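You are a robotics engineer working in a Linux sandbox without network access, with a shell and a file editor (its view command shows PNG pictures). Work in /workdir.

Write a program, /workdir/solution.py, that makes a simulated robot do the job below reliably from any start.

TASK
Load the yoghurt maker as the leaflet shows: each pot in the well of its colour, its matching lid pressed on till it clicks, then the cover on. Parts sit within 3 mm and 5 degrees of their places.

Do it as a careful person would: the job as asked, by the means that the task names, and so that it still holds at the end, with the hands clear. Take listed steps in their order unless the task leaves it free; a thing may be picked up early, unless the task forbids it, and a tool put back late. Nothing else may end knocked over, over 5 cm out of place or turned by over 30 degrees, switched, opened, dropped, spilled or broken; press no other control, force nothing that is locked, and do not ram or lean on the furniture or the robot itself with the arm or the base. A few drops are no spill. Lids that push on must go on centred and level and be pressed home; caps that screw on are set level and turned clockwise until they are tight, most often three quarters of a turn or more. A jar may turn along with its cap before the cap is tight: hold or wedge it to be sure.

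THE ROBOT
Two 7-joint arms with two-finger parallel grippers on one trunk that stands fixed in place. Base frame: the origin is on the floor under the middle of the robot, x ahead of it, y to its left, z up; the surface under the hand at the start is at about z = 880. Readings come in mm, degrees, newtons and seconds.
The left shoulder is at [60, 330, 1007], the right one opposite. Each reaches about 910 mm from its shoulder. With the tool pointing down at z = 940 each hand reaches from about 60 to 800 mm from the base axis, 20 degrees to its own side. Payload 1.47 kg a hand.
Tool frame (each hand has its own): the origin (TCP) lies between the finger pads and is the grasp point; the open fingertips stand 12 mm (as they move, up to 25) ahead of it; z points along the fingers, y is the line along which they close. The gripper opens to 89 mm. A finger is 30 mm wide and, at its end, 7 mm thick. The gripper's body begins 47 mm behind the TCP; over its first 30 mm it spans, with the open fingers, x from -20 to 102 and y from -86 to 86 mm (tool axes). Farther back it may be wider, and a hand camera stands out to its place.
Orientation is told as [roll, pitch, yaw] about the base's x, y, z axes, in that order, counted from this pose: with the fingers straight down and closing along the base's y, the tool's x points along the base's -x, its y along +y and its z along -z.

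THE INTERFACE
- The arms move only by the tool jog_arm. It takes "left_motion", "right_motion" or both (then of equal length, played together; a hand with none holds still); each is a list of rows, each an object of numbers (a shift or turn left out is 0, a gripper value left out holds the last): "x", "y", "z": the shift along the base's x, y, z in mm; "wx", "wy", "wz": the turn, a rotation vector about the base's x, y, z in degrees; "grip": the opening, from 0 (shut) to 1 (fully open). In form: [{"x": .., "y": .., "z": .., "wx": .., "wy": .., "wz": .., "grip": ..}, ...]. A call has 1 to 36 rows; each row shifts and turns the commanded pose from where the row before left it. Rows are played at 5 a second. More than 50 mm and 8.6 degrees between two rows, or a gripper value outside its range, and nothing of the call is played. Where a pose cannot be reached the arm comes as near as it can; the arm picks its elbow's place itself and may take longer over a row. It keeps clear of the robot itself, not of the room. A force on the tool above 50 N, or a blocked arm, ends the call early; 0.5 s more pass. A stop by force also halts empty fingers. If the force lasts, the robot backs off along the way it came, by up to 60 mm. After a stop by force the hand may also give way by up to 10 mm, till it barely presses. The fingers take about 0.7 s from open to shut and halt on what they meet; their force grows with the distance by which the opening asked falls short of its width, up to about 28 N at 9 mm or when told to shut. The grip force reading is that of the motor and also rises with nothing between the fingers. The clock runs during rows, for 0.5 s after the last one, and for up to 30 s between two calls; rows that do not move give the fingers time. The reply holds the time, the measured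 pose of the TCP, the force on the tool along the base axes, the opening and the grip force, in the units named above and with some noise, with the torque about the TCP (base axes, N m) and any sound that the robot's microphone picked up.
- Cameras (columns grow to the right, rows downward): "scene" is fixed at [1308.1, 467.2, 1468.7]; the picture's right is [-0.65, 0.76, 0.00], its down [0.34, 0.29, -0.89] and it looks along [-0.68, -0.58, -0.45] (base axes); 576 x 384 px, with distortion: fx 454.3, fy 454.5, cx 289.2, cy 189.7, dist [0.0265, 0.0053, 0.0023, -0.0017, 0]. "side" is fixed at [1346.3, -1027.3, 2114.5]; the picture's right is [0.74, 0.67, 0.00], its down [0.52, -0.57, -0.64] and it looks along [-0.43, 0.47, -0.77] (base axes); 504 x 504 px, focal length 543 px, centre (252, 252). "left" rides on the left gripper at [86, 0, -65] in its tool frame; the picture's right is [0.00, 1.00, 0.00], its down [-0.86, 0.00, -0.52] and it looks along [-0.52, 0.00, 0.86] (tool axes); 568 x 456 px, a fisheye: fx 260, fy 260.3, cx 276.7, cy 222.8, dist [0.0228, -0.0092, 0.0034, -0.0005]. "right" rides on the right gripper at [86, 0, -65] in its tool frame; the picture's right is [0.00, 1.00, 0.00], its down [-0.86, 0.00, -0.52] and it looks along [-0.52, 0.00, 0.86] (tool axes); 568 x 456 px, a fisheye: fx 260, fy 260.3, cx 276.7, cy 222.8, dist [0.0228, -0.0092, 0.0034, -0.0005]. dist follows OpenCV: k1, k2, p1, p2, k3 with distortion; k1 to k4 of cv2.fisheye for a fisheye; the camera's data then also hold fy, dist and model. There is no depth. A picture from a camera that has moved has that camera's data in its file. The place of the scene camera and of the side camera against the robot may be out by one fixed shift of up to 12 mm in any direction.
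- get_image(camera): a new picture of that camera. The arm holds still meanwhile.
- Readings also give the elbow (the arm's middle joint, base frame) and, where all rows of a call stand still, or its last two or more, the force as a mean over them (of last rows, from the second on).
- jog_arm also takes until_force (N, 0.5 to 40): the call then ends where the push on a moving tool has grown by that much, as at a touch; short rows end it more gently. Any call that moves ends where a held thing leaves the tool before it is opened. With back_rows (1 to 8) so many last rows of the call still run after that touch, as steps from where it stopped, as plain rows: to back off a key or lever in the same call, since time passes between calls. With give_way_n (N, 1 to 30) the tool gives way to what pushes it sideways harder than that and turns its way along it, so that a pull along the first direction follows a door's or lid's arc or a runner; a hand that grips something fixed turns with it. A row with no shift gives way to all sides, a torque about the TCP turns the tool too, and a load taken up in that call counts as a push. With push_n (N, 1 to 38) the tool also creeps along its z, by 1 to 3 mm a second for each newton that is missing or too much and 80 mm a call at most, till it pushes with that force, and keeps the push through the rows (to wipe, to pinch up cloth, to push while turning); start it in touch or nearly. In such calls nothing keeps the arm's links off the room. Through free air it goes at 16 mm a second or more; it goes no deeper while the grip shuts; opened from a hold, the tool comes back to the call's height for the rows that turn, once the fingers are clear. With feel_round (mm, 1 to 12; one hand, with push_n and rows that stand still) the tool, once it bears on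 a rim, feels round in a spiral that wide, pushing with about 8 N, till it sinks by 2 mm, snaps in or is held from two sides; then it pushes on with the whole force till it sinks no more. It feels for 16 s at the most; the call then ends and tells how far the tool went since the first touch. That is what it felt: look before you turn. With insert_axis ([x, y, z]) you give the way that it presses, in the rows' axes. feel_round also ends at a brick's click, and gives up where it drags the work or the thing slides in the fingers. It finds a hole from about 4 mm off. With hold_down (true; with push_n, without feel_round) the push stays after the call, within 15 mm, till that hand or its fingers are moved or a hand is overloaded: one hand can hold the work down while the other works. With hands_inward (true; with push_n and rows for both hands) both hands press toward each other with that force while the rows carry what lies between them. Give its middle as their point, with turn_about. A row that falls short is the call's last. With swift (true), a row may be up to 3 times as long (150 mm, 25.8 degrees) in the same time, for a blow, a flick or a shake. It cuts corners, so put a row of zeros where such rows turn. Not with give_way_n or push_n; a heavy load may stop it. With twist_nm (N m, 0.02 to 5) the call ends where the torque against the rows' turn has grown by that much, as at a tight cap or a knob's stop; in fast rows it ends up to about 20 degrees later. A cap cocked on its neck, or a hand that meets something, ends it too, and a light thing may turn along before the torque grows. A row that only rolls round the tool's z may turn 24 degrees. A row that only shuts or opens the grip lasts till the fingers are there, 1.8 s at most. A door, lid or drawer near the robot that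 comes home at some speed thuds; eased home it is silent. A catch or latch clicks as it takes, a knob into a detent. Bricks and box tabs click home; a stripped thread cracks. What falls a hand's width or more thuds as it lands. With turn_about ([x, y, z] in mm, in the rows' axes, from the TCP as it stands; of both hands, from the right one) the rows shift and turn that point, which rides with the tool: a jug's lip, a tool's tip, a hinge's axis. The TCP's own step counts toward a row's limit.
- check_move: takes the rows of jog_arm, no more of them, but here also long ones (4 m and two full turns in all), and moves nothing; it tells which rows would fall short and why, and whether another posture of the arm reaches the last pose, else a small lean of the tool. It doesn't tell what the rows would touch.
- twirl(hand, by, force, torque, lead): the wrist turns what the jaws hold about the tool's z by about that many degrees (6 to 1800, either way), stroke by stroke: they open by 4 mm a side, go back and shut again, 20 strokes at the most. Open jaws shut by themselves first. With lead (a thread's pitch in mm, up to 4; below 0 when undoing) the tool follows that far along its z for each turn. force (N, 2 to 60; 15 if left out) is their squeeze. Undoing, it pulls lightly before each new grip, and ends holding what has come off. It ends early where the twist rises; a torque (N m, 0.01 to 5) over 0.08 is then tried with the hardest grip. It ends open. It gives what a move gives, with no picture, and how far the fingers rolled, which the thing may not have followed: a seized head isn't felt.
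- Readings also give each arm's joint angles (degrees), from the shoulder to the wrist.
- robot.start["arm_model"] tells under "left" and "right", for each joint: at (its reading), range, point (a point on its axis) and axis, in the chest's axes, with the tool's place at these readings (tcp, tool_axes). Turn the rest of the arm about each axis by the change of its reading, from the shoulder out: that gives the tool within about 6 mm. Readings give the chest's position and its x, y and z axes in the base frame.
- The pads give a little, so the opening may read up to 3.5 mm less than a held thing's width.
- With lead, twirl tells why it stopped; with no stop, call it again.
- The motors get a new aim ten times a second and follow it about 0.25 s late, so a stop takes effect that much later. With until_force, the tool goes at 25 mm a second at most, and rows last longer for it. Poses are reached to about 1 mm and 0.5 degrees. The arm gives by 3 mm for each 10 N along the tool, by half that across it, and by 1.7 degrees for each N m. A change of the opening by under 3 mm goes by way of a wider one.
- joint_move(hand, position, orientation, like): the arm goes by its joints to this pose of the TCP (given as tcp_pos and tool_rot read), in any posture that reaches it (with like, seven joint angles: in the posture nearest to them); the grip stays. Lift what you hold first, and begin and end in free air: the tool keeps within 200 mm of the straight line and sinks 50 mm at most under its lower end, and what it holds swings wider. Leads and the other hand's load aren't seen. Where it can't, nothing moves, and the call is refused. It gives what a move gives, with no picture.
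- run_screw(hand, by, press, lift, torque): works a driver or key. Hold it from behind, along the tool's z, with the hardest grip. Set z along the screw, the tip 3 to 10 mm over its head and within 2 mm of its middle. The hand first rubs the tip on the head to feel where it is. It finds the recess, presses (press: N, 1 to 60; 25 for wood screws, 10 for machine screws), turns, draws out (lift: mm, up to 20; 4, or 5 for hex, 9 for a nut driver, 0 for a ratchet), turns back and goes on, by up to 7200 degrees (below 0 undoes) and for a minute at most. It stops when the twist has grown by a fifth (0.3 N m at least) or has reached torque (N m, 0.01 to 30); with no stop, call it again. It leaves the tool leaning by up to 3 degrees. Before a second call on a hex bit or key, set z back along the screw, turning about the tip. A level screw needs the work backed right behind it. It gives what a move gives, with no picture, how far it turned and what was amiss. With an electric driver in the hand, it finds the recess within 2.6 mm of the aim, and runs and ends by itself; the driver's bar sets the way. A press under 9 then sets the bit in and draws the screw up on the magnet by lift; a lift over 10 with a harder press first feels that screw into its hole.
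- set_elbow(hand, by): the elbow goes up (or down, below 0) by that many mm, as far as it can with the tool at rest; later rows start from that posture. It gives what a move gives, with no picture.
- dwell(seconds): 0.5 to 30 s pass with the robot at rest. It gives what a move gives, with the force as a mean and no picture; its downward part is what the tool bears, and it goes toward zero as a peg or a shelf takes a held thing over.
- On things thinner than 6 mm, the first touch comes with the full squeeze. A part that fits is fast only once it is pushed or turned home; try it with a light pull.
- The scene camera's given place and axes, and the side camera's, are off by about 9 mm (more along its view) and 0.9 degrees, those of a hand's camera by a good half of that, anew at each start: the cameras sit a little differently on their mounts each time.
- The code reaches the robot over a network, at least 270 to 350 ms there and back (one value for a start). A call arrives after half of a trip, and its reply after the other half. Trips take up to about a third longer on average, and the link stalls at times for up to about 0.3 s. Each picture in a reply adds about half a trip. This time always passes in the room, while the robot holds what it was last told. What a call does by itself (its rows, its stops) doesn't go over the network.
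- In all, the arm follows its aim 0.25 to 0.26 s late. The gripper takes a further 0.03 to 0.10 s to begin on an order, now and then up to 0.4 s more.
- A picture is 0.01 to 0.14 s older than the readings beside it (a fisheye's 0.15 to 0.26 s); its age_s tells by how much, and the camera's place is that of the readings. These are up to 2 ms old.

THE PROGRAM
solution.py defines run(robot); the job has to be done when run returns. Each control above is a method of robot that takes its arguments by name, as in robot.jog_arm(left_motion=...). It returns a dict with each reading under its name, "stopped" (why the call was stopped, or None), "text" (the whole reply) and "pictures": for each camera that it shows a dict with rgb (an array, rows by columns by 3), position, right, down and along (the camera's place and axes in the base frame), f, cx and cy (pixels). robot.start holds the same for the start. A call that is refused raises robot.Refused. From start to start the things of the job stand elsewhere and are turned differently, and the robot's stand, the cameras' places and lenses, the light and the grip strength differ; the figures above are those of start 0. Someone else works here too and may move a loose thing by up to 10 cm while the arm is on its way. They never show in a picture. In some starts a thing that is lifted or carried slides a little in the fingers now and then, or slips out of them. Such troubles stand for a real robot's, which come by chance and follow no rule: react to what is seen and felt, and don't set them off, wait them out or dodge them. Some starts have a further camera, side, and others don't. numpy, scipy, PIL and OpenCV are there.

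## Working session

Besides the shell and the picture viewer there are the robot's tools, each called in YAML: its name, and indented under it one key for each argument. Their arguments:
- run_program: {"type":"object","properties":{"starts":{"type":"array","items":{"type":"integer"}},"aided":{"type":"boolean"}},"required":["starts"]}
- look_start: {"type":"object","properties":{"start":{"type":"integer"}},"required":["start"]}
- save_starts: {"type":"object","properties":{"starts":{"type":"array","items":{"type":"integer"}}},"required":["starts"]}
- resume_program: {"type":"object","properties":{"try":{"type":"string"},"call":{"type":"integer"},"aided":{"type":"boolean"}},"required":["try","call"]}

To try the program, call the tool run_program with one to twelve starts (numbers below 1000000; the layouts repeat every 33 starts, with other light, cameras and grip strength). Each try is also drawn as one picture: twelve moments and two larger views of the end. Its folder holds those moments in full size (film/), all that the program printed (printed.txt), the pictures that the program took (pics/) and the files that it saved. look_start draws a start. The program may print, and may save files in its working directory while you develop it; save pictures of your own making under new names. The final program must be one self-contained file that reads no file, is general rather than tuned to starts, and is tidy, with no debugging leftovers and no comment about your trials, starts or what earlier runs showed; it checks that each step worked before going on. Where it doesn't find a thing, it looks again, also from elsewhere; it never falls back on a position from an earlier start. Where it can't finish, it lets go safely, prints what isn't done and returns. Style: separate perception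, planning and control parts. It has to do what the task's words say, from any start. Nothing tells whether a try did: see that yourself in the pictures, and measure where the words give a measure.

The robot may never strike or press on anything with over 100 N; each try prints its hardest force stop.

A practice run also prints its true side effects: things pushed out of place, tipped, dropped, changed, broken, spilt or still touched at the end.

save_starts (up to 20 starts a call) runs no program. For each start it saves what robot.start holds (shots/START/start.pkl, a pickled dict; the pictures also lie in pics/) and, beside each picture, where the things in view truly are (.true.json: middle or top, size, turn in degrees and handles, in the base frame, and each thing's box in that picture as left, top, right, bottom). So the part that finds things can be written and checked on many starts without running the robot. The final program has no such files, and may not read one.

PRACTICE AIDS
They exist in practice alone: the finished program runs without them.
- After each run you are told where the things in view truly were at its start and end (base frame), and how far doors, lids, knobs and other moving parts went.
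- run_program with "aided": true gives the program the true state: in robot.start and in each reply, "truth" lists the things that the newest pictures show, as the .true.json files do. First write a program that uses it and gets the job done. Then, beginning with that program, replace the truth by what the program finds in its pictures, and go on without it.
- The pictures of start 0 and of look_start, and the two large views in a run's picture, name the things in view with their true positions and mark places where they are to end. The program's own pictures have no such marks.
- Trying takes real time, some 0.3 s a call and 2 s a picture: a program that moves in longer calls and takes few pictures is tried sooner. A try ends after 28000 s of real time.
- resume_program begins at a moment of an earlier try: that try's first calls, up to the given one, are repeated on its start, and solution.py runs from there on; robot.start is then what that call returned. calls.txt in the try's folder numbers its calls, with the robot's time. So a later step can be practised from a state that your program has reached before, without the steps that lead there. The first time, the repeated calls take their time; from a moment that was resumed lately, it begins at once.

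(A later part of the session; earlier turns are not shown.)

```bash
cd /workdir && cat dev/lib.py dev/job_survey.py dev/t_plan.py dev/t10.py dev/t_calib.py dev/mont.py; ls runs runs/*| head -80
```

```text
import sys, glob, json, pickle, numpy as np, cv2, types
sys.path.insert(0,'/workdir/dev')
src=''.join(open(f).read() for f in sorted(glob.glob('/workdir/src/p*.py')))
open('/workdir/dev/built.py','w').write(src)
import built as S
from geo import load, loadpic
from scipy.spatial.transform import Rotation as Rot
np.set_printoptions(precision=2,suppress=True,linewidth=200)
def toolpose(d,h): return S.Pose(np.array(d[h+'_tcp_pos']),Rot.from_euler('xyz',d[h+'_tool_rot'],degrees=True).as_matrix()@S.FINGERS_DOWN)
def startview(d,h,m=np.zeros(6)): return S.View(d['pictures'][h],d[h+'_finger_gap'],m)
def draw(view,items,z=2,mask=True):
    im=view.rgb.copy()
    if mask: im[view.open==0]=im[view.open==0]*.6+[0,0,90]
    im=cv2.resize(im.astype(np.uint8)[:,:,::-1],None,fx=z,fy=z,interpolation=cv2.INTER_CUBIC)
    for o,p,*c in items:
        P=p.apply(o.points); ok=S.arc_shows(o.arcs,view.facing(P,o.normals@p.rot.T))
        for q in view.project(P[ok]): cv2.circle(im,tuple(np.round((q*z+(z-1)/2)*16).astype(int)),16,c[0] if c else (255,0,255),-1,16,4)
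    return im
def tile(ims,cols,out='/workdir/v/a.png'):
    ims=list(ims)
    while len(ims)%cols: ims.append(np.zeros_like(ims[0]))
    cv2.imwrite(out,np.vstack([np.hstack(ims[i:i+cols]) for i in range(0,len(ims),cols)]))
STARTS=sorted(int(p.split('/')[-1]) for p in glob.glob('/workdir/shots/*'))
def loadviews(run):
    V=pickle.load(open(f'/workdir/runs/{run}/views.pkl','rb'))
    return V
def mkview(v,m=np.zeros(6)): return S.View(v['picture'],v['gap'],m)
def survey(s,run='007'):
    C=pickle.load(open(f'/workdir/dev/calib{run}.pkl','rb'))[s]
    V=loadviews(f'{run}_start{s}')
    return [mkview(v,C[v['arm']]) for v in V if v['tag']!='still'],S.Pose(C['pos'],C['rot']),load(s)[1]

import pickle, time
def run(robot):
    L, R = Arm(robot, "left"), Arm(robot, "right")
    saved = []
    def look(arm, tag):
        v = arm.look()
        saved.append(dict(tag=tag, arm=arm.name, picture=dict(v.picture), pos=v.tool.pos, rot=v.tool.rot, gap=v.gap))
        o = v.tool.inverse() * v.told
        print(tag, arm.name[0], round(arm.reading['clock'],1), np.round(arm.pose.pos - arm.aim.pos, 1), 'off', np.round(o.pos, 1), 'J', arm.read('joint angles').round().tolist(), 'el', arm.read('elbow').round().tolist(), arm.reading['stopped'], 'out of reach' in arm.reading['text'])
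        return v
    Z = 1140.
    for a in (L, R):
        saved.append(dict(tag='start', arm=a.name, picture=dict(robot.start['pictures'][a.name]), pos=a.pose.pos, rot=a.pose.rot, gap=a.gap))
    L.move(L.shoulder.tool_at((380, 300, Z), 25)); look(L, 'survey')
    rv = []
    for p in ((380, -400), (380, -130), (540, -70)):
        R.move(R.shoulder.tool_at((*p, Z), 25)); rv.append(look(R, 'survey'))
    t = time.process_time()
    maker = search_maker(rv, (350, 780, -520, 100), 880.)
    maker, q = fit_maker(rv, maker); print('maker', maker.pos.round(1), round(q, 2), round(time.process_time() - t, 1))
    over = R.shoulder.drawn_in(maker.pos, 540)
    for z, swing, lean in ((1060, 20, (0, 0)), (1090, 110, (0, 20)), (1090, 110, (0, -20)), (1060, 200, (0, 0))):
        pose = R.shoulder.tool_at((*over[:2], z), swing, lean)
        pose = pose.shifted(-(z - 924) * pose.axis * [1, 1, 0])
        R.move(pose); look(R, 'calib')
    for i in range(3):
        R.jog([dict(z=0.)] * 2); look(R, 'still')
    R.move(R.shoulder.tool_at((380, -330, Z), 25))
    near = L.shoulder.drawn_in(maker.pos, 570)
    for p, swing in (((540, 230, Z), 25), ((540, 60, Z), 25), ((*near[:2], 1100), 20), ((*near[:2], 1100), 100), ((380, 60, Z), 25)):
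        L.move(L.shoulder.tool_at(p, swing)); look(L, 'survey')
    pickle.dump(saved, open('views.pkl', 'wb'))
import sys,time; sys.path.insert(0,'dev')
from lib import *
FL=dict(yellow='lemon',red='strawberry',white='plain',brown='chocolate',blue='blueberry',green='pistachio')
ORDER=['yellow','green','blue','brown','white','red']
SH=dict(right=S.Shoulder(np.array([60,-330,1007.])),left=S.Shoulder(np.array([60,330,1007.])))
def world(s):
    d,T=load(s); t=T['yoghurt maker']; a=np.radians(t['yaw']); c=np.array(t['centre'])+3*np.array([-np.sin(a),np.cos(a),0]); c[2]=880
    wells={col:c+72*S.heading(t['yaw']+120+60*i) for i,col in enumerate(ORDER)}
    P={}
    for col in ORDER:
        for K,n in ((S.POT,FL[col]+' yoghurt pot'),(S.LID,col+' pot lid')):
            P[K,col]=S.Pose(np.array(T[n]['centre'])-[0,0,K.height/2])
    P[S.COVER,None]=S.Pose(np.array(T['yoghurt maker cover']['centre'])-[0,0,47])
    return c,wells,P,T
def cols(c,P,skip):
    C=[S.Column(*c[:2],114,880,930)]
    for k,p in P.items():
        if k==skip or (skip[0] is S.LID and k==(S.POT,skip[1])): continue
        K=k[0]
        if K is S.COVER: C+=[S.Column(*p.pos[:2],106,880,950),S.Column(*p.pos[:2],17,880,975)]
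        else: C.append(S.Column(*p.pos[:2],K.radius,p.pos[2],p.pos[2]+K.height))
    return C
if __name__=='__main__':
  for s in map(int,sys.argv[1:]):
    c,wells,P,T=world(s); t0=time.time()
    pts=np.concatenate([p.pos+k[0].radius*S.heading(np.arange(0,360,30.)) for k,p in P.items()]+[c+112*S.heading(np.arange(0,360,30.))]+[[h.pos] for h in SH.values()])
    fence=S.ConvexHull(pts[:,:2]).equations
    out=[]; done=set()
    steps=[(K,g) for K in (S.POT,S.LID) for g in S.LEAFLET_GROUPS]+[(S.COVER,(None,))]
    for K,g in steps:
        for col in sorted(g,key=lambda q:-S.level_distance(wells.get(q,c),SH['right'].pos)):
            k=(K,col); goal=S.Pose(wells[col]+[0,0,24+(61 if K is S.LID else 0)]) if col else S.Pose(c+[0,0,44])
            cruise=max([925]+[p.pos[2]+q[0].height+10 for q,p in P.items() if q not in done and q[0] is not S.COVER and q!=k])
            C=cols(c,P,k) if K is not S.COVER else cols(c,P,k)
            room=S.Room(C,880,cruise,fence)
            m=S.plan_move('right',SH['right'],K,P[k],goal,room,1.0)
            txt=f'{K.name[0]}{(col or "")[:3]}'
            def pit(m): return round(S.yaw_and_lean(m.hold.tool.rot)[1][1])
            if m.cost>3:
                spots=[np.array([x,y,880.]) for x in (330,370,410) for y in range(-150,101,25)]
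                spot=S.Pose(max(spots,key=lambda q:min(S.level_distance(q,(cc.x,cc.y))-cc.radius for cc in C)))
                st=min(S.plan_move(h,SH[h],K,P[k],spot,room,.3) for h in SH)
                m2=S.plan_move('right',SH['right'],K,spot,goal,room,1.0)
                if st.cost+m2.cost+1<m.cost: txt+=f'[{st.hand[0]}{pit(st)} {st.cost:.1f}]'; m=m2
            out.append(txt+(f'/{pit(m)}' if pit(m) else '')+f' {m.cost:.1f}'); P[k]=goal; done.add(k)
    print(s,round(T['yoghurt maker']['yaw']),' | '.join(out),round(time.time()-t0),flush=True)
import sys,time; sys.path.insert(0,'dev')
from lib import *
FL=dict(yellow='lemon',red='strawberry',white='plain',brown='chocolate',blue='blueberry',green='pistachio')
def tname(p): return 'yoghurt maker cover' if p.kind is S.COVER else FL[p.colour]+' yoghurt pot' if p.kind is S.POT else p.colour+' pot lid'
if __name__=='__main__':
  for s in map(int,sys.argv[1:]):
    views,mk,T=survey(s); t0=time.time()
    W=S.well_colours(views,mk); print(s,{c:round(S.bearing(mk.rot@w)-T['yoghurt maker']['yaw'])%360 for c,w in W.items()})
    sc=S.Scene(mk,W); sc.find_parts(views)
    for p in sc.parts:
        if p.pose is None: print('  MISSING',p); continue
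        t=T[tname(p)]; print('  ',str(p).ljust(11),(p.pose.apply([0,0,p.kind.height/2])-t['centre']).round(1),round(S.tilt_of(p.pose.axis),1),t['tilt'],round(S.colour_mismatch(S.colour_of(p.kind,views,p.pose,sc.columns([p])),p.colour),1),end='' if p.colour in('yellow','white','blue') else '\n')
    print(time.time()-t0, sc.bare_reach.max(), (sc.bare_reach>55).mean())
import sys,time; sys.path.insert(0,'dev')
from lib import *
print(S.turn_vector(S.CAMERA_ON_TOOL.rot))
out={}
for s in (1,3,10,12,19,27):
    V=loadviews(f'007_start{s}'); d,T=load(s); t0=time.time()
    rv=[mkview(v) for v in V if v['arm']=='right' and v['tag']=='survey']
    tm=np.array(T['yoghurt maker']['centre'])
    mk=S.search_maker(rv,S.box_round(tm,60),880.); mk,q=S.fit_maker(rv,mk)
    cv=[mkview(v) for v in V if v['arm']=='right' and v['tag']=='calib']
    a=np.radians(T['yoghurt maker']['yaw']); tm=tm+3*np.array([-np.sin(a),np.cos(a),0])
    for name,views in (('calib',cv),('all',cv+rv)):
        m,mk2,q=S.calibrate(views,mk,(15,15,3,3))
        print(s,name,m,mk2.pos-[tm[0],tm[1],880],round(S.bearing(mk2.rot[:,0]),2),round(q,2),round(time.time()-t0,1))
    lv=[mkview(v) for v in V if v['arm']=='left' and v['tag']=='survey'][2:]
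    ml,_,q=S.calibrate(lv,mk2,(.01,.01,.01,.01)); print('   left',ml,round(q,2))
    ml2,_,q=S.calibrate(lv[1:3],mk2,(.01,.01,.01,.01)); print('   left',ml2,round(q,2))
    out[s]=dict(right=m,left=ml,pos=mk2.pos,rot=mk2.rot)
pickle.dump(out,open('dev/calib007.pkl','wb'))
import sys,cv2,numpy as np,os
def mont(files,out,cols=3,z=1.0):
    ims=[]
    for f in files:
        im=cv2.imread(f); im=cv2.resize(im,None,fx=z,fy=z,interpolation=cv2.INTER_CUBIC)
        cv2.putText(im,os.path.basename(f),(3,15),0,0.5,(0,0,255),2); ims.append(im)
    h=max(i.shape[0] for i in ims); w=max(i.shape[1] for i in ims)
    ims=[cv2.copyMakeBorder(i,0,h-i.shape[0],0,w-i.shape[1],0) for i in ims]
    while len(ims)%cols: ims.append(np.zeros_like(ims[0]))
    cv2.imwrite(out,np.vstack([np.hstack(ims[i:i+cols]) for i in range(0,len(ims),cols)]))
if __name__=='__main__':
    mont(sys.argv[3:],'/workdir/v/m.png',int(sys.argv[1]),float(sys.argv[2]))
runs:
003_start0
004_start0
005_start0
007_start1
007_start10
007_start12
007_start19
007_start27
007_start3

runs/003_start0:
calls.txt
film
film.png
pics
printed.txt
solution.py

runs/004_start0:
calls.txt
film
film.png
pics
printed.txt
solution.py

runs/005_start0:
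calls.txt
film
film.png
pics
printed.txt
solution.py

runs/007_start1:
calls.txt
film
film.png
pics
printed.txt
solution.py
views.pkl

runs/007_start10:
calls.txt
film
film.png
pics
printed.txt
solution.py
views.pkl

runs/007_start12:
calls.txt
film
film.png
pics
printed.txt
solution.py
views.pkl

runs/007_start19:
calls.txt
film
film.png
pics
printed.txt
solution.py
views.pkl

runs/007_start27:
calls.txt
film
film.png
pics
printed.txt
solution.py
views.pkl
```

View /workdir/start0/pics/000_scene.png

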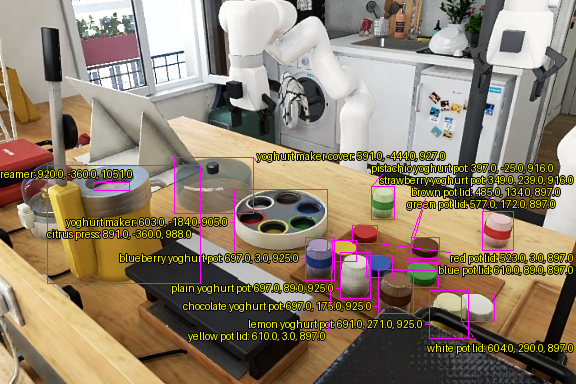

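View /workdir/start0/pics/000_side.png

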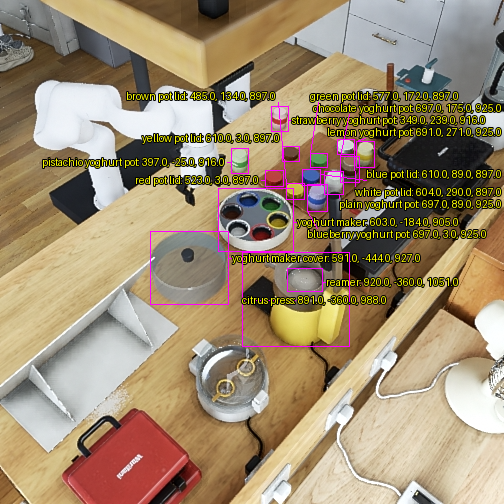

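```bash
cd /workdir && cat runs/005_start0/printed.txt | cut -c1-330 | head -120; sed -n 1,200p runs/005_start0/solution.py | tail -75
```

```text
2 2.4 r [ 397.  -25. 1000.] [397.0, -25.8, 1000.5] [-0.2, 0.0, -0.2] F [-0.1, 0.6, 0.5] T [0.02, 0.06, -0.01] gap 70.9 0.0 {} [] []
5 pic right
    pistachio yoghurt pot [397.0, -25.0, 916.0] 0 [880.0, 952.0]
6 3.9 r [397. -25. 980.] [397.2, -25.0, 980.6] [-0.1, 0.0, 0.0] F [0.9, -0.4, -0.1] T [0.02, 0.01, 0.0] gap 70.9 0.1 {} [] []
8 pic right
    pistachio yoghurt pot [397.0, -25.0, 916.0] 0 [880.0, 952.0]
9 5.5 r [397. -25. 980.] [397.6, -25.1, 980.9] [0.0, -0.1, -0.1] F [0.0, -0.4, 0.0] T [-0.02, -0.01, 0.02] gap 70.9 0.2 {} [] []
11 6.9 r [397.  -25.  935.6] [397.0, -25.1, 935.9] [0.0, -0.1, -0.1] F [0.5, -0.1, 0.3] T [0.0, -0.03, 0.02] gap 70.9 0.1 {} [] []
13 8.7 r [397.  -25.  935.6] [396.7, -24.9, 936.0] [0.0, -0.1, 0.0] F [-0.2, -0.3, 0.3] T [0.0, 0.02, -0.01] gap 55.2 28.3 {} [] []
15 pic right
    pistachio yoghurt pot [397.0, -25.0, 916.0] 0 [880.0, 952.0]
17 10.8 r [ 397.  -25. 1005.] [397.5, -24.9, 1005.2] [0.0, 0.0, -0.1] F [-0.3, 0.1, -1.7] T [0.02, 0.0, 0.03] gap 55.2 27.4 {} [] []
20 12.3 r [ 397.  -25. 1005.] [397.5, -24.7, 1005.1] [0.0, -0.1, 0.0] F [-0.4, -0.2, -1.4] T [0.02, -0.02, -0.01] gap 55.2 27.8 {} [] []
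22 pic right
    pistachio yoghurt pot [398.0, -25.0, 985.0] 0 [949.0, 1021.0]
26 15.4 r [ 609.1 -111.4 1005. ] [609.6, -111.7, 1005.3] [0.0, 0.2, -2.3] F [0.0, -0.1, -2.6] T [-0.02, 0.0, 0.02] gap 55.2 27.8 {} [] []
29 pic right
    pistachio yoghurt pot [610.0, -112.0, 985.0] 0 [949.0, 1021.0]
30 17.0 r [ 609.1 -111.4  986. ] [609.1, -111.0, 986.5] [0.1, 0.2, -2.3] F [0.3, 0.0, -1.1] T [-0.01, -0.01, -0.01] gap 55.2 27.5 {} [] []
34 19.0 r [ 608.8 -111.1  975.6] [608.8, -111.1, 975.6] [0.1, 0.2, -2.3] F [-1.0, -1.6, -1.0] T [-0.02, 0.01, 0.03] gap 55.2 28.1 {'until_force': 4} ["stopped in row 6 (right hand): the force on the tool changed by as much as was asked; the commanded pose now lies on the row's line, as far along as the tool got"] []
36 pic right
    pistachio yoghurt pot [609.0, -111.0, 956.0] 0 [919.0, 992.0]
38 21.1 r [ 610.1 -111.2  976.4] [610.1, -111.2, 976.4] [0.1, 0.3, -2.3] F [-2.0, 0.7, -0.7] T [0.0, -0.01, 0.0] gap 55.2 27.7 {'until_force': 2} ["stopped in row 4 (right hand): the force on the tool changed by as much as was asked; the commanded pose now lies on the row's line, as far along as the tool got"] []
40 22.6 r [ 610.1 -111.2  976.4] [610.1, -111.2, 976.4] [0.1, 0.3, -2.3] F [-1.6, 0.4, -0.8] T [-0.01, 0.02, 0.03] gap 55.2 28.2 {} [] []
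43 23.8 r [ 609.1 -111.4  966. ] [608.6, -111.4, 966.0] [0.0, -0.5, -2.8] F [0.1, 0.6, -2.4] T [0.0, 0.02, 0.0] gap 55.2 27.6 {} [] []
46 26.4 r [ 606.7 -111.8  965.6] [606.7, -111.8, 965.6] [0.1, -0.5, -2.8] F [1.0, -0.2, -2.6] T [0.0, 0.0, 0.0] gap 55.2 28.1 {'until_force': 2} ["stopped in row 9 (right hand): the force on the tool changed by as much as was asked; the commanded pose now lies on the row's line, as far along as the tool got"] []
48 27.8 r [ 606.7 -111.8  965.6] [606.7, -112.0, 965.4] [0.0, -0.5, -2.8] F [-0.7, -0.7, -2.6] T [-0.01, -0.03, -0.04] gap 55.2 27.3 {} [] []
50 28.9 r [ 609.1 -111.4  966. ] [608.2, -112.2, 965.3] [-0.3, 0.0, -2.3] F [-0.2, 0.3, -1.2] T [0.0, -0.06, 0.02] gap 55.2 27.9 {} [] []
53 30.5 r [ 608.4 -110.9  966.1] [608.4, -110.9, 966.1] [-0.3, -0.1, -2.3] F [-0.1, -0.2, -1.5] T [-0.01, 0.02, 0.04] gap 55.2 27.7 {'until_force': 2} ["stopped in row 4 (right hand): the force on the tool changed by as much as was asked; the commanded pose now lies on the row's line, as far along as the tool got"] []
55 31.9 r [ 608.4 -110.9  966.1] [608.4, -110.9, 966.1] [-0.3, -0.1, -2.3] F [-0.5, -0.4, -1.6] T [-0.02, -0.01, -0.01] gap 55.2 27.8 {} [] []
56 33.0 r [ 609.1 -111.4  966. ] [609.4, -111.4, 965.3] [0.0, 0.4, -2.4] F [-0.3, 0.7, -2.6] T [-0.02, -0.01, 0.0] gap 55.2 27.9 {} [] []
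60 35.0 r [ 609.3 -112.5  965.5] [609.3, -112.5, 965.5] [0.0, 0.3, -2.3] F [-0.8, 0.5, -1.1] T [0.04, 0.03, 0.03] gap 55.2 28.1 {'until_force': 2} ["stopped in row 6 (right hand): the force on the tool changed by as much as was asked; the commanded pose now lies on the row's line, as far along as the tool got"] []
62 36.5 r [ 609.3 -112.5  965.5] [609.3, -112.6, 965.5] [0.1, 0.3, -2.3] F [-1.0, 0.4, -2.2] T [0.01, -0.01, 0.01] gap 55.2 28.1 {} [] []
63 37.5 r [ 609.1 -111.4  966. ] [609.3, -111.2, 965.8] [0.0, 0.3, -2.3] F [-0.9, -0.6, -2.8] T [-0.01, 0.05, 0.01] gap 55.2 27.9 {} [] []
66 39.4 r [ 609.4 -111.1  960.3] [609.4, -111.1, 960.3] [0.0, 0.3, -2.3] F [0.0, -0.5, -1.6] T [-0.04, 0.05, 0.0] gap 55.2 27.8 {'until_force': 4} ["stopped in row 5 (right hand): the force on the tool changed by as much as was asked; the commanded pose now lies on the row's line, as far along as the tool got"] []
68 40.6 r [ 609.4 -111.1  960.3] [610.1, -110.8, 960.1] [0.0, 0.3, -2.3] F [-0.3, 0.5, 0.2] T [0.02, -0.01, 0.02] gap 66.9 0.0 {} [] []
70 42.0 r [ 609.1 -111.4 1020. ] [606.8, -110.1, 1020.1] [0.1, -0.4, -2.8] F [-0.3, 0.2, 0.8] T [-0.02, -0.03, -0.01] gap 66.9 0.1 {} [] []
72 pic right
    pistachio yoghurt pot [609.0, -111.0, 940.0] 0 [904.0, 976.0]
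    yoghurt maker [603.0, -184.0, 905.0] 0 [880.0, 930.0]
74 44.2 r [ 523.    3. 1020.] [522.2, 2.1, 1017.8] [-0.1, -0.5, -0.2] F [-0.4, 0.2, 0.1] T [0.03, 0.04, -0.02] gap 66.9 0.0 {} [] []
75 45.6 r [523.   3. 945.] [522.8, 3.1, 944.2] [0.0, -0.4, -0.2] F [-0.2, -0.2, -0.2] T [0.0, -0.01, -0.03] gap 66.9 0.1 {} [] []
77 pic right
    red pot lid [523.0, 3.0, 897.0] 0 [889.0, 905.0]
79 47.6 r [523.    3.  913.2] [523.4, 3.9, 912.5] [0.0, -0.4, -0.2] F [-0.1, -0.5, -0.5] T [0.0, -0.01, 0.0] gap 66.9 0.0 {} [] []
82 49.3 r [523.    3.  913.2] [523.5, 3.8, 912.7] [0.0, -0.4, -0.2] F [0.4, 0.4, 0.4] T [0.01, -0.03, 0.0] gap 57.8 28.9 {} [] []
85 pic right
88 51.5 r [ 523.    3. 1020.] [521.4, 3.3, 1021.7] [0.0, -0.4, -0.2] F [0.6, -0.4, -0.4] T [-0.04, -0.01, 0.03] gap 57.8 27.8 {} [] []
92 53.3 r [ 609.1 -111.4 1020. ] [608.9, -112.0, 1021.1] [0.2, -0.3, -2.5] F [-0.2, 1.2, -0.4] T [-0.01, -0.04, -0.01] gap 57.8 27.3 {} [] []
94 pic right
    red pot lid [609.0, -113.0, 1005.0] 0 [997.0, 1014.0]
96 54.9 r [ 609.1 -111.4 1005. ] [608.6, -111.4, 1005.1] [0.2, -0.3, -2.6] F [0.4, -1.0, -0.3] T [0.03, -0.02, 0.0] gap 57.8 28.0 {} [] []
98 pic right
101 57.5 r [ 608.3 -112.1  997.2] [608.3, -112.1, 997.2] [0.1, -0.2, -2.6] F [-0.3, 0.7, 0.4] T [0.02, -0.03, 0.0] gap 57.8 27.7 {'until_force': 3} ["stopped in row 6 (right hand): the force on the tool changed by as much as was asked; the commanded pose now lies on the row's line, as far along as the tool got"] []
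104 59.0 r [ 608.3 -112.1  997.2] [608.4, -112.0, 997.4] [0.2, -0.2, -2.6] F [0.1, 0.2, -0.6] T [-0.03, 0.01, -0.01] gap 57.8 28.2 {} [] []
106 pic right
    red pot lid [608.0, -112.0, 982.0] 0 [974.0, 990.0]
109 61.1 r [ 608.3 -112.1  995.2] [608.7, -111.7, 995.5] [0.2, -0.2, -2.6] F [-0.5, -1.3, 1.3] T [-0.06, -0.02, 0.0] gap 57.8 27.0 {} [] []
111 62.8 r [ 608.3 -112.1  993.2] [609.1, -111.5, 993.3] [0.2, -0.2, -2.6] F [-0.4, 0.3, -0.1] T [-0.03, 0.01, 0.0] gap 57.8 27.8 {} [] []
114 64.4 r [ 608.3 -112.1  991.2] [608.8, -111.6, 990.9] [0.2, -0.2, -2.6] F [0.4, 0.0, -0.3] T [-0.03, 0.01, -0.03] gap 57.8 27.7 {} [] []
116 66.0 r [ 608.3 -112.1  989.2] [609.2, -111.4, 989.8] [0.1, -0.3, -2.6] F [-0.2, -0.8, 1.8] T [-0.03, 0.02, 0.05] gap 57.8 27.9 {} [] []
119 67.7 r [ 608.3 -112.1  987.2] [609.1, -111.3, 989.6] [0.2, -0.3, -2.6] F [-0.1, -1.0, 3.6] T [0.03, 0.04, 0.04] gap 57.8 27.8 {} [] []
121 69.3 r [ 608.3 -112.1  985.2] [608.9, -111.7, 988.5] [0.1, -0.4, -2.6] F [-1.7, -1.2, 5.6] T [-0.11, 0.0, -0.04] gap 57.8 27.4 {} ['heard: snap'] ['heard']
124 71.0 r [ 608.3 -112.1  983.2] [609.0, -111.6, 988.5] [0.1, -0.4, -2.6] F [-2.6, -1.7, 8.7] T [-0.1, 0.04, 0.01] gap 57.8 27.8 {} [] []
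126 72.6 r [ 608.3 -112.1  981.2] [609.0, -111.5, 988.5] [0.1, -0.5, -2.6] F [-2.6, -2.6, 13.1] T [-0.14, 0.17, -0.01] gap 57.8 27.7 {} [] []
129 74.3 r [ 608.3 -112.1  979.2] [609.0, -111.5, 988.4] [0.1, -0.7, -2.6] F [-1.5, -1.4, 14.7] T [-0.13, 0.07, 0.0] gap 57.8 27.9 {} [] []
132 75.9 r [ 608.3 -112.1  977.2] [609.2, -111.3, 988.4] [0.1, -0.7, -2.6] F [-4.2, -3.3, 18.2] T [-0.14, 0.13, 0.03] gap 57.8 27.8 {} [] []
134 pic right
    red pot lid [608.0, -111.0, 973.0] 0 [965.0, 982.0]
137 78.3 r [ 608.3 -112.1  983.2] [609.4, -111.2, 988.4] [0.1, -0.6, -2.6] F [-2.4, -1.8, 8.6] T [-0.07, -0.06, -0.02] gap 57.8 27.9 {} [] []
139 79.9 r [ 608.3 -112.1  983.2] [609.3, -111.3, 988.4] [0.1, -0.6, -2.6] F [-0.3, -0.1, -0.4] T [0.01, 0.0, 0.03] gap 66.7 0.0 {} [] []
141 81.2 r [ 609.1 -111.4 1030. ] [608.9, -112.7, 1030.2] [0.2, 0.1, -2.6] F [-0.7, -0.5, -0.4] T [0.01, 0.03, -0.02] gap 66.7 0.0 {} [] []
143 pic right
    red pot lid [608.0, -111.0, 973.0] 0 [965.0, 982.0]
    pistachio yoghurt pot [608.0, -111.0, 940.0] 0 [904.0, 976.0]
145 84.1 r [ 591. -444. 1040.] [591.8, -444.5, 1039.8] [0.4, -0.3, -0.2] F [-0.6, 0.8, 0.4] T [-0.08, 0.0, -0.01] gap 62.8 0.0 {} [] []
148 pic right
    yoghurt maker cover [591.0, -444.0, 927.0] 0 [880.0, 974.0]
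149 86.3 r [ 591.  -444.   980.5] [591.3, -444.5, 979.6] [0.3, -0.1, -0.4] F [0.3, -0.8, 0.1] T [0.03, -0.03, 0.0] gap 62.8 0.0 {} [] []
150 87.7 r [ 591.  -444.   980.5] [591.3, -444.3, 979.7] [0.3, 0.0, -0.3] F [0.0, 0.2, -0.2] T [0.17, 0.09, -0.05] gap 35.0 27.9 {} [] []
153 pic right
156 90.3 r [ 591. -444. 1100.] [590.7, -443.3, 1101.0] [-0.1, -0.2, -0.3] F [0.0, -0.5, -3.3] T [0.01, 0.01, -0.02] gap 35.0 27.5 {} [] []
157 91.7 r [ 591. -444. 1100.] [590.8, -443.3, 1100.6] [-0.1, -0.2, -0.3] F [0.3, 0.7, -1.7] T [-0.03, -0.01, -0.01] gap 35.0 27.3 {} [] []
159 pic right
    yoghurt maker cover [591.0, -444.0, 1048.0] 0 [1000.0, 1096.0]
163 95.4 r [ 606.  -183.4 1100. ] [606.7, -182.7, 1097.2] [-0.1, -0.2, -0.3] F [-0.6, 0.2, -2.0] T [0.0, -0.01, -0.03] gap 35.0 28.0 {} [] []
166 pic right
    yoghurt maker cover [607.0, -183.0, 1045.0] 0 [997.0, 1093.0]
172 101.0 r [ 607.2 -182.8 1024. ] [607.2, -182.8, 1024.0] [0.0, -0.2, -0.2] F [-0.4, 0.2, -1.2] T [0.06, 0.0, 0.01] gap 35.0 27.8 {'until_force': 4} ["stopped in row 21 (right hand): the force on the tool changed by as much as was asked; the commanded pose now lies on the row's line, as far along as the tool got"] []
174 102.5 r [ 607.2 -182.8 1024. ] [607.2, -182.9, 1024.1] [-0.1, -0.2, -0.3] F [0.2, 0.5, -1.7] T [-0.02, 0.0, 0.02] gap 35.0 27.9 {} [] []
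176 pic right
    yoghurt maker cover [607.0, -183.0, 972.0] 0 [924.0, 1019.0]
178 104.2 r [ 607.2 -182.8 1024. ] [606.0, -183.7, 1024.5] [-0.1, -0.2, -0.3] F [0.4, 0.1, -0.3] T [0.0, 0.01, 0.02] gap 66.2 0.1 {} [] []
179 105.8 r [ 606.  -183.3 1100. ] [606.1, -184.8, 1099.5] [0.2, 0.3, 0.2] F [0.5, 0.7, -0.6] T [0.02, -0.03, -0.01] gap 66.2 0.2 {} [] []
181 pic right
    yoghurt maker cover [606.0, -183.0, 971.0] 0 [924.0, 1018.0]
import numpy as np, time
from scipy.spatial.transform import Rotation as Rot
R0=np.diag([-1.,1,-1])
def rot(r,p,y): return Rot.from_euler('xyz',[r,p,y],degrees=True).as_matrix()@R0
def tip(gap): return 12-42.04+np.sqrt(55**2-(35.465-(88.9-gap)/2)**2)
class H:
    def __init__(s,robot):
        s.r=robot; s.last=robot.start; s.cmd={h:s.pose(h) for h in ('left','right')}; s.t0=time.time(); s.T={}
    def pose(s,h): return np.array(s.last[h+'_tcp_pos']),rot(*s.last[h+'_tool_rot'])
    def rows(s,h,p,R,step=45,ang=8,grip=None):
        p0,Ra=s.cmd[h]; d=np.array(p)-p0; w=Rot.from_matrix(R@Ra.T).as_rotvec(degrees=True)
        n=int(max(1,np.ceil(np.linalg.norm(d)/step),np.ceil(np.linalg.norm(w)/ang)))
        row=dict(zip(['x','y','z','wx','wy','wz'],map(float,np.r_[d,w]/n)))
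        if grip is not None: row['grip']=grip
        return [row]*n
    def jog(s,h,rows,**k):
        s.last=s.r.jog_arm(**{h+'_motion':rows},**k); L=s.last
        p,R=s.cmd[h]
        for r in rows:
            p=p+[r.get(a,0) for a in 'xyz']; R=Rot.from_rotvec([r.get('w'+a,0) for a in 'xyz'],degrees=True).as_matrix()@R
        s.cmd[h]=s.pose(h) if L['stopped'] or 'push_n' in k or 'out of reach' in L['text'] else (p,R)
        print(round(time.time()-s.t0),round(L['clock'],1),h[0],np.round(s.cmd[h][0],1),L[h+'_tcp_pos'],L[h+'_tool_rot'],'F',L[h+'_wrist_force'],'T',L[h+'_ft_torque'],'gap',L[h+'_finger_gap'],L[h+'_gripper_force'],k, [l for l in L['text'].split('\n') if not l.startswith(('left_','right_','chest','clock','left joints','right joints','stops so'))],[a for a in L if not a.startswith(('left','right','chest','clock','text','stopped','truth','pictures'))])
        return L
    def go(s,h,p,rpy,step=45,grip=None,**k):
        R=rot(*rpy) if len(np.shape(rpy))==1 else rpy
        return s.jog(h,s.rows(h,p,R,step,grip=grip),**k)
    def pic(s,c):
        L=s.r.get_image(camera=c); print(round(time.time()-s.t0),'pic',c)
        for t in L.get('truth',[]): s.T[t['name']]=t
        return L['pictures'][c]
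    def where(s,n):
        t=s.T[n]; print('   ',n,t['centre'],t['tilt'],t['foot_top_z']); return np.array(t['centre'])
def run(robot):
    h=H(robot); r='right'
    h.go(r,(397,-25,1000),(0,0,0),grip=.8); h.pic(r); p=h.where('pistachio yoghurt pot')
    h.go(r,(*p[:2],980),(0,0,0)); h.pic(r); p=h.where('pistachio yoghurt pot')
    h.go(r,(*p[:2],980),(0,0,0))
    h.go(r,(*p[:2],880+34+tip(56)),(0,0,0),step=15)
    h.jog(r,[dict(grip=0.)]); h.pic(r); h.where('pistachio yoghurt pot')
    h.go(r,(*p[:2],1005),(0,0,0),step=20); h.jog(r,[dict(z=0)]*3); h.pic(r); h.where('pistachio yoghurt pot')
    a=np.radians(87.55); W=np.array([606+72*np.cos(a),-183.35+72*np.sin(a)])
    h.go(r,(*W,1005),(0,0,-2.45),step=30); h.pic(r); h.where('pistachio yoghurt pot')
    h.go(r,(*W,986),(0,0,-2.45))
    h.go(r,(*W,966),(0,0,-2.45),step=3,until_force=4); h.pic(r); h.where('pistachio yoghurt pot')
    for ax in 'xy':
        for sg in (1,-1):
            h.jog(r,[{ax:sg*.5}]*12,until_force=2); h.jog(r,[dict(z=0)]*3)
            h.go(r,(*W,966),(0,0,-2.45))
    h.go(r,(*W,950),(0,0,-2.45),step=2,until_force=4)
    h.jog(r,[dict(grip=.75)])
    h.go(r,(*W,1020),(0,0,-2.45),step=30); h.pic(r); h.where('pistachio yoghurt pot'); h.where('yoghurt maker')
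    h.go(r,(523,3,1020),(0,0,0)); h.go(r,(523,3,945),(0,0,0)); h.pic(r); p=h.where('red pot lid')
    h.go(r,(*p[:2],889+3+tip(58)),(0,0,0),step=15)
    h.jog(r,[dict(grip=0.)]); h.pic(r)
    h.go(r,(*p[:2],1020),(0,0,0),step=30)
    h.go(r,(*W,1020),(0,0,-2.45),step=30); h.pic(r); h.where('red pot lid')
    h.go(r,(*W,1005),(0,0,-2.45)); h.pic(r)
    h.go(r,(*W,975),(0,0,-2.45),step=2,until_force=3); h.jog(r,[dict(z=0)]*3); h.pic(r); h.where('red pot lid')
    for i in range(10):
        L=h.jog(r,[dict(z=-1.)]*2+[dict(z=0)]*2)
        if L['right_wrist_force'][2]>30 or L['right_wrist_force'][2]<-30 or 'click' in L['text']: break
    h.pic(r); h.where('red pot lid')
    h.jog(r,[dict(z=2.)]*3+[dict(z=0)]*2)
    h.jog(r,[dict(grip=.75)])
    h.go(r,(*W,1030),(0,0,-2.45),step=30); h.pic(r); h.where('red pot lid'); h.where('pistachio yoghurt pot')
    h.go(r,(591,-444,1040),(0,0,0),grip=.7); h.pic(r); p=h.where('yoghurt maker cover')
    h.go(r,(*p[:2],880+72+4+tip(32)),(0,0,0),step=15)
    h.jog(r,[dict(grip=0.)]); h.pic(r)
    h.go(r,(*p[:2],1100),(0,0,0),step=20); h.jog(r,[dict(z=0)]*3); h.pic(r); h.where('yoghurt maker cover')
    h.go(r,(606,-183.35,1100),(0,0,0),step=25); h.pic(r); h.where('yoghurt maker cover')
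    h.go(r,(606,-183.35,1010),(0,0,0),step=4,until_force=4); h.jog(r,[dict(z=0)]*3); h.pic(r); h.where('yoghurt maker cover')
    h.jog(r,[dict(grip=.75)])
    h.go(r,(606,-183.35,1100),(0,0,0),step=25); h.pic(r); h.where('yoghurt maker cover')
```

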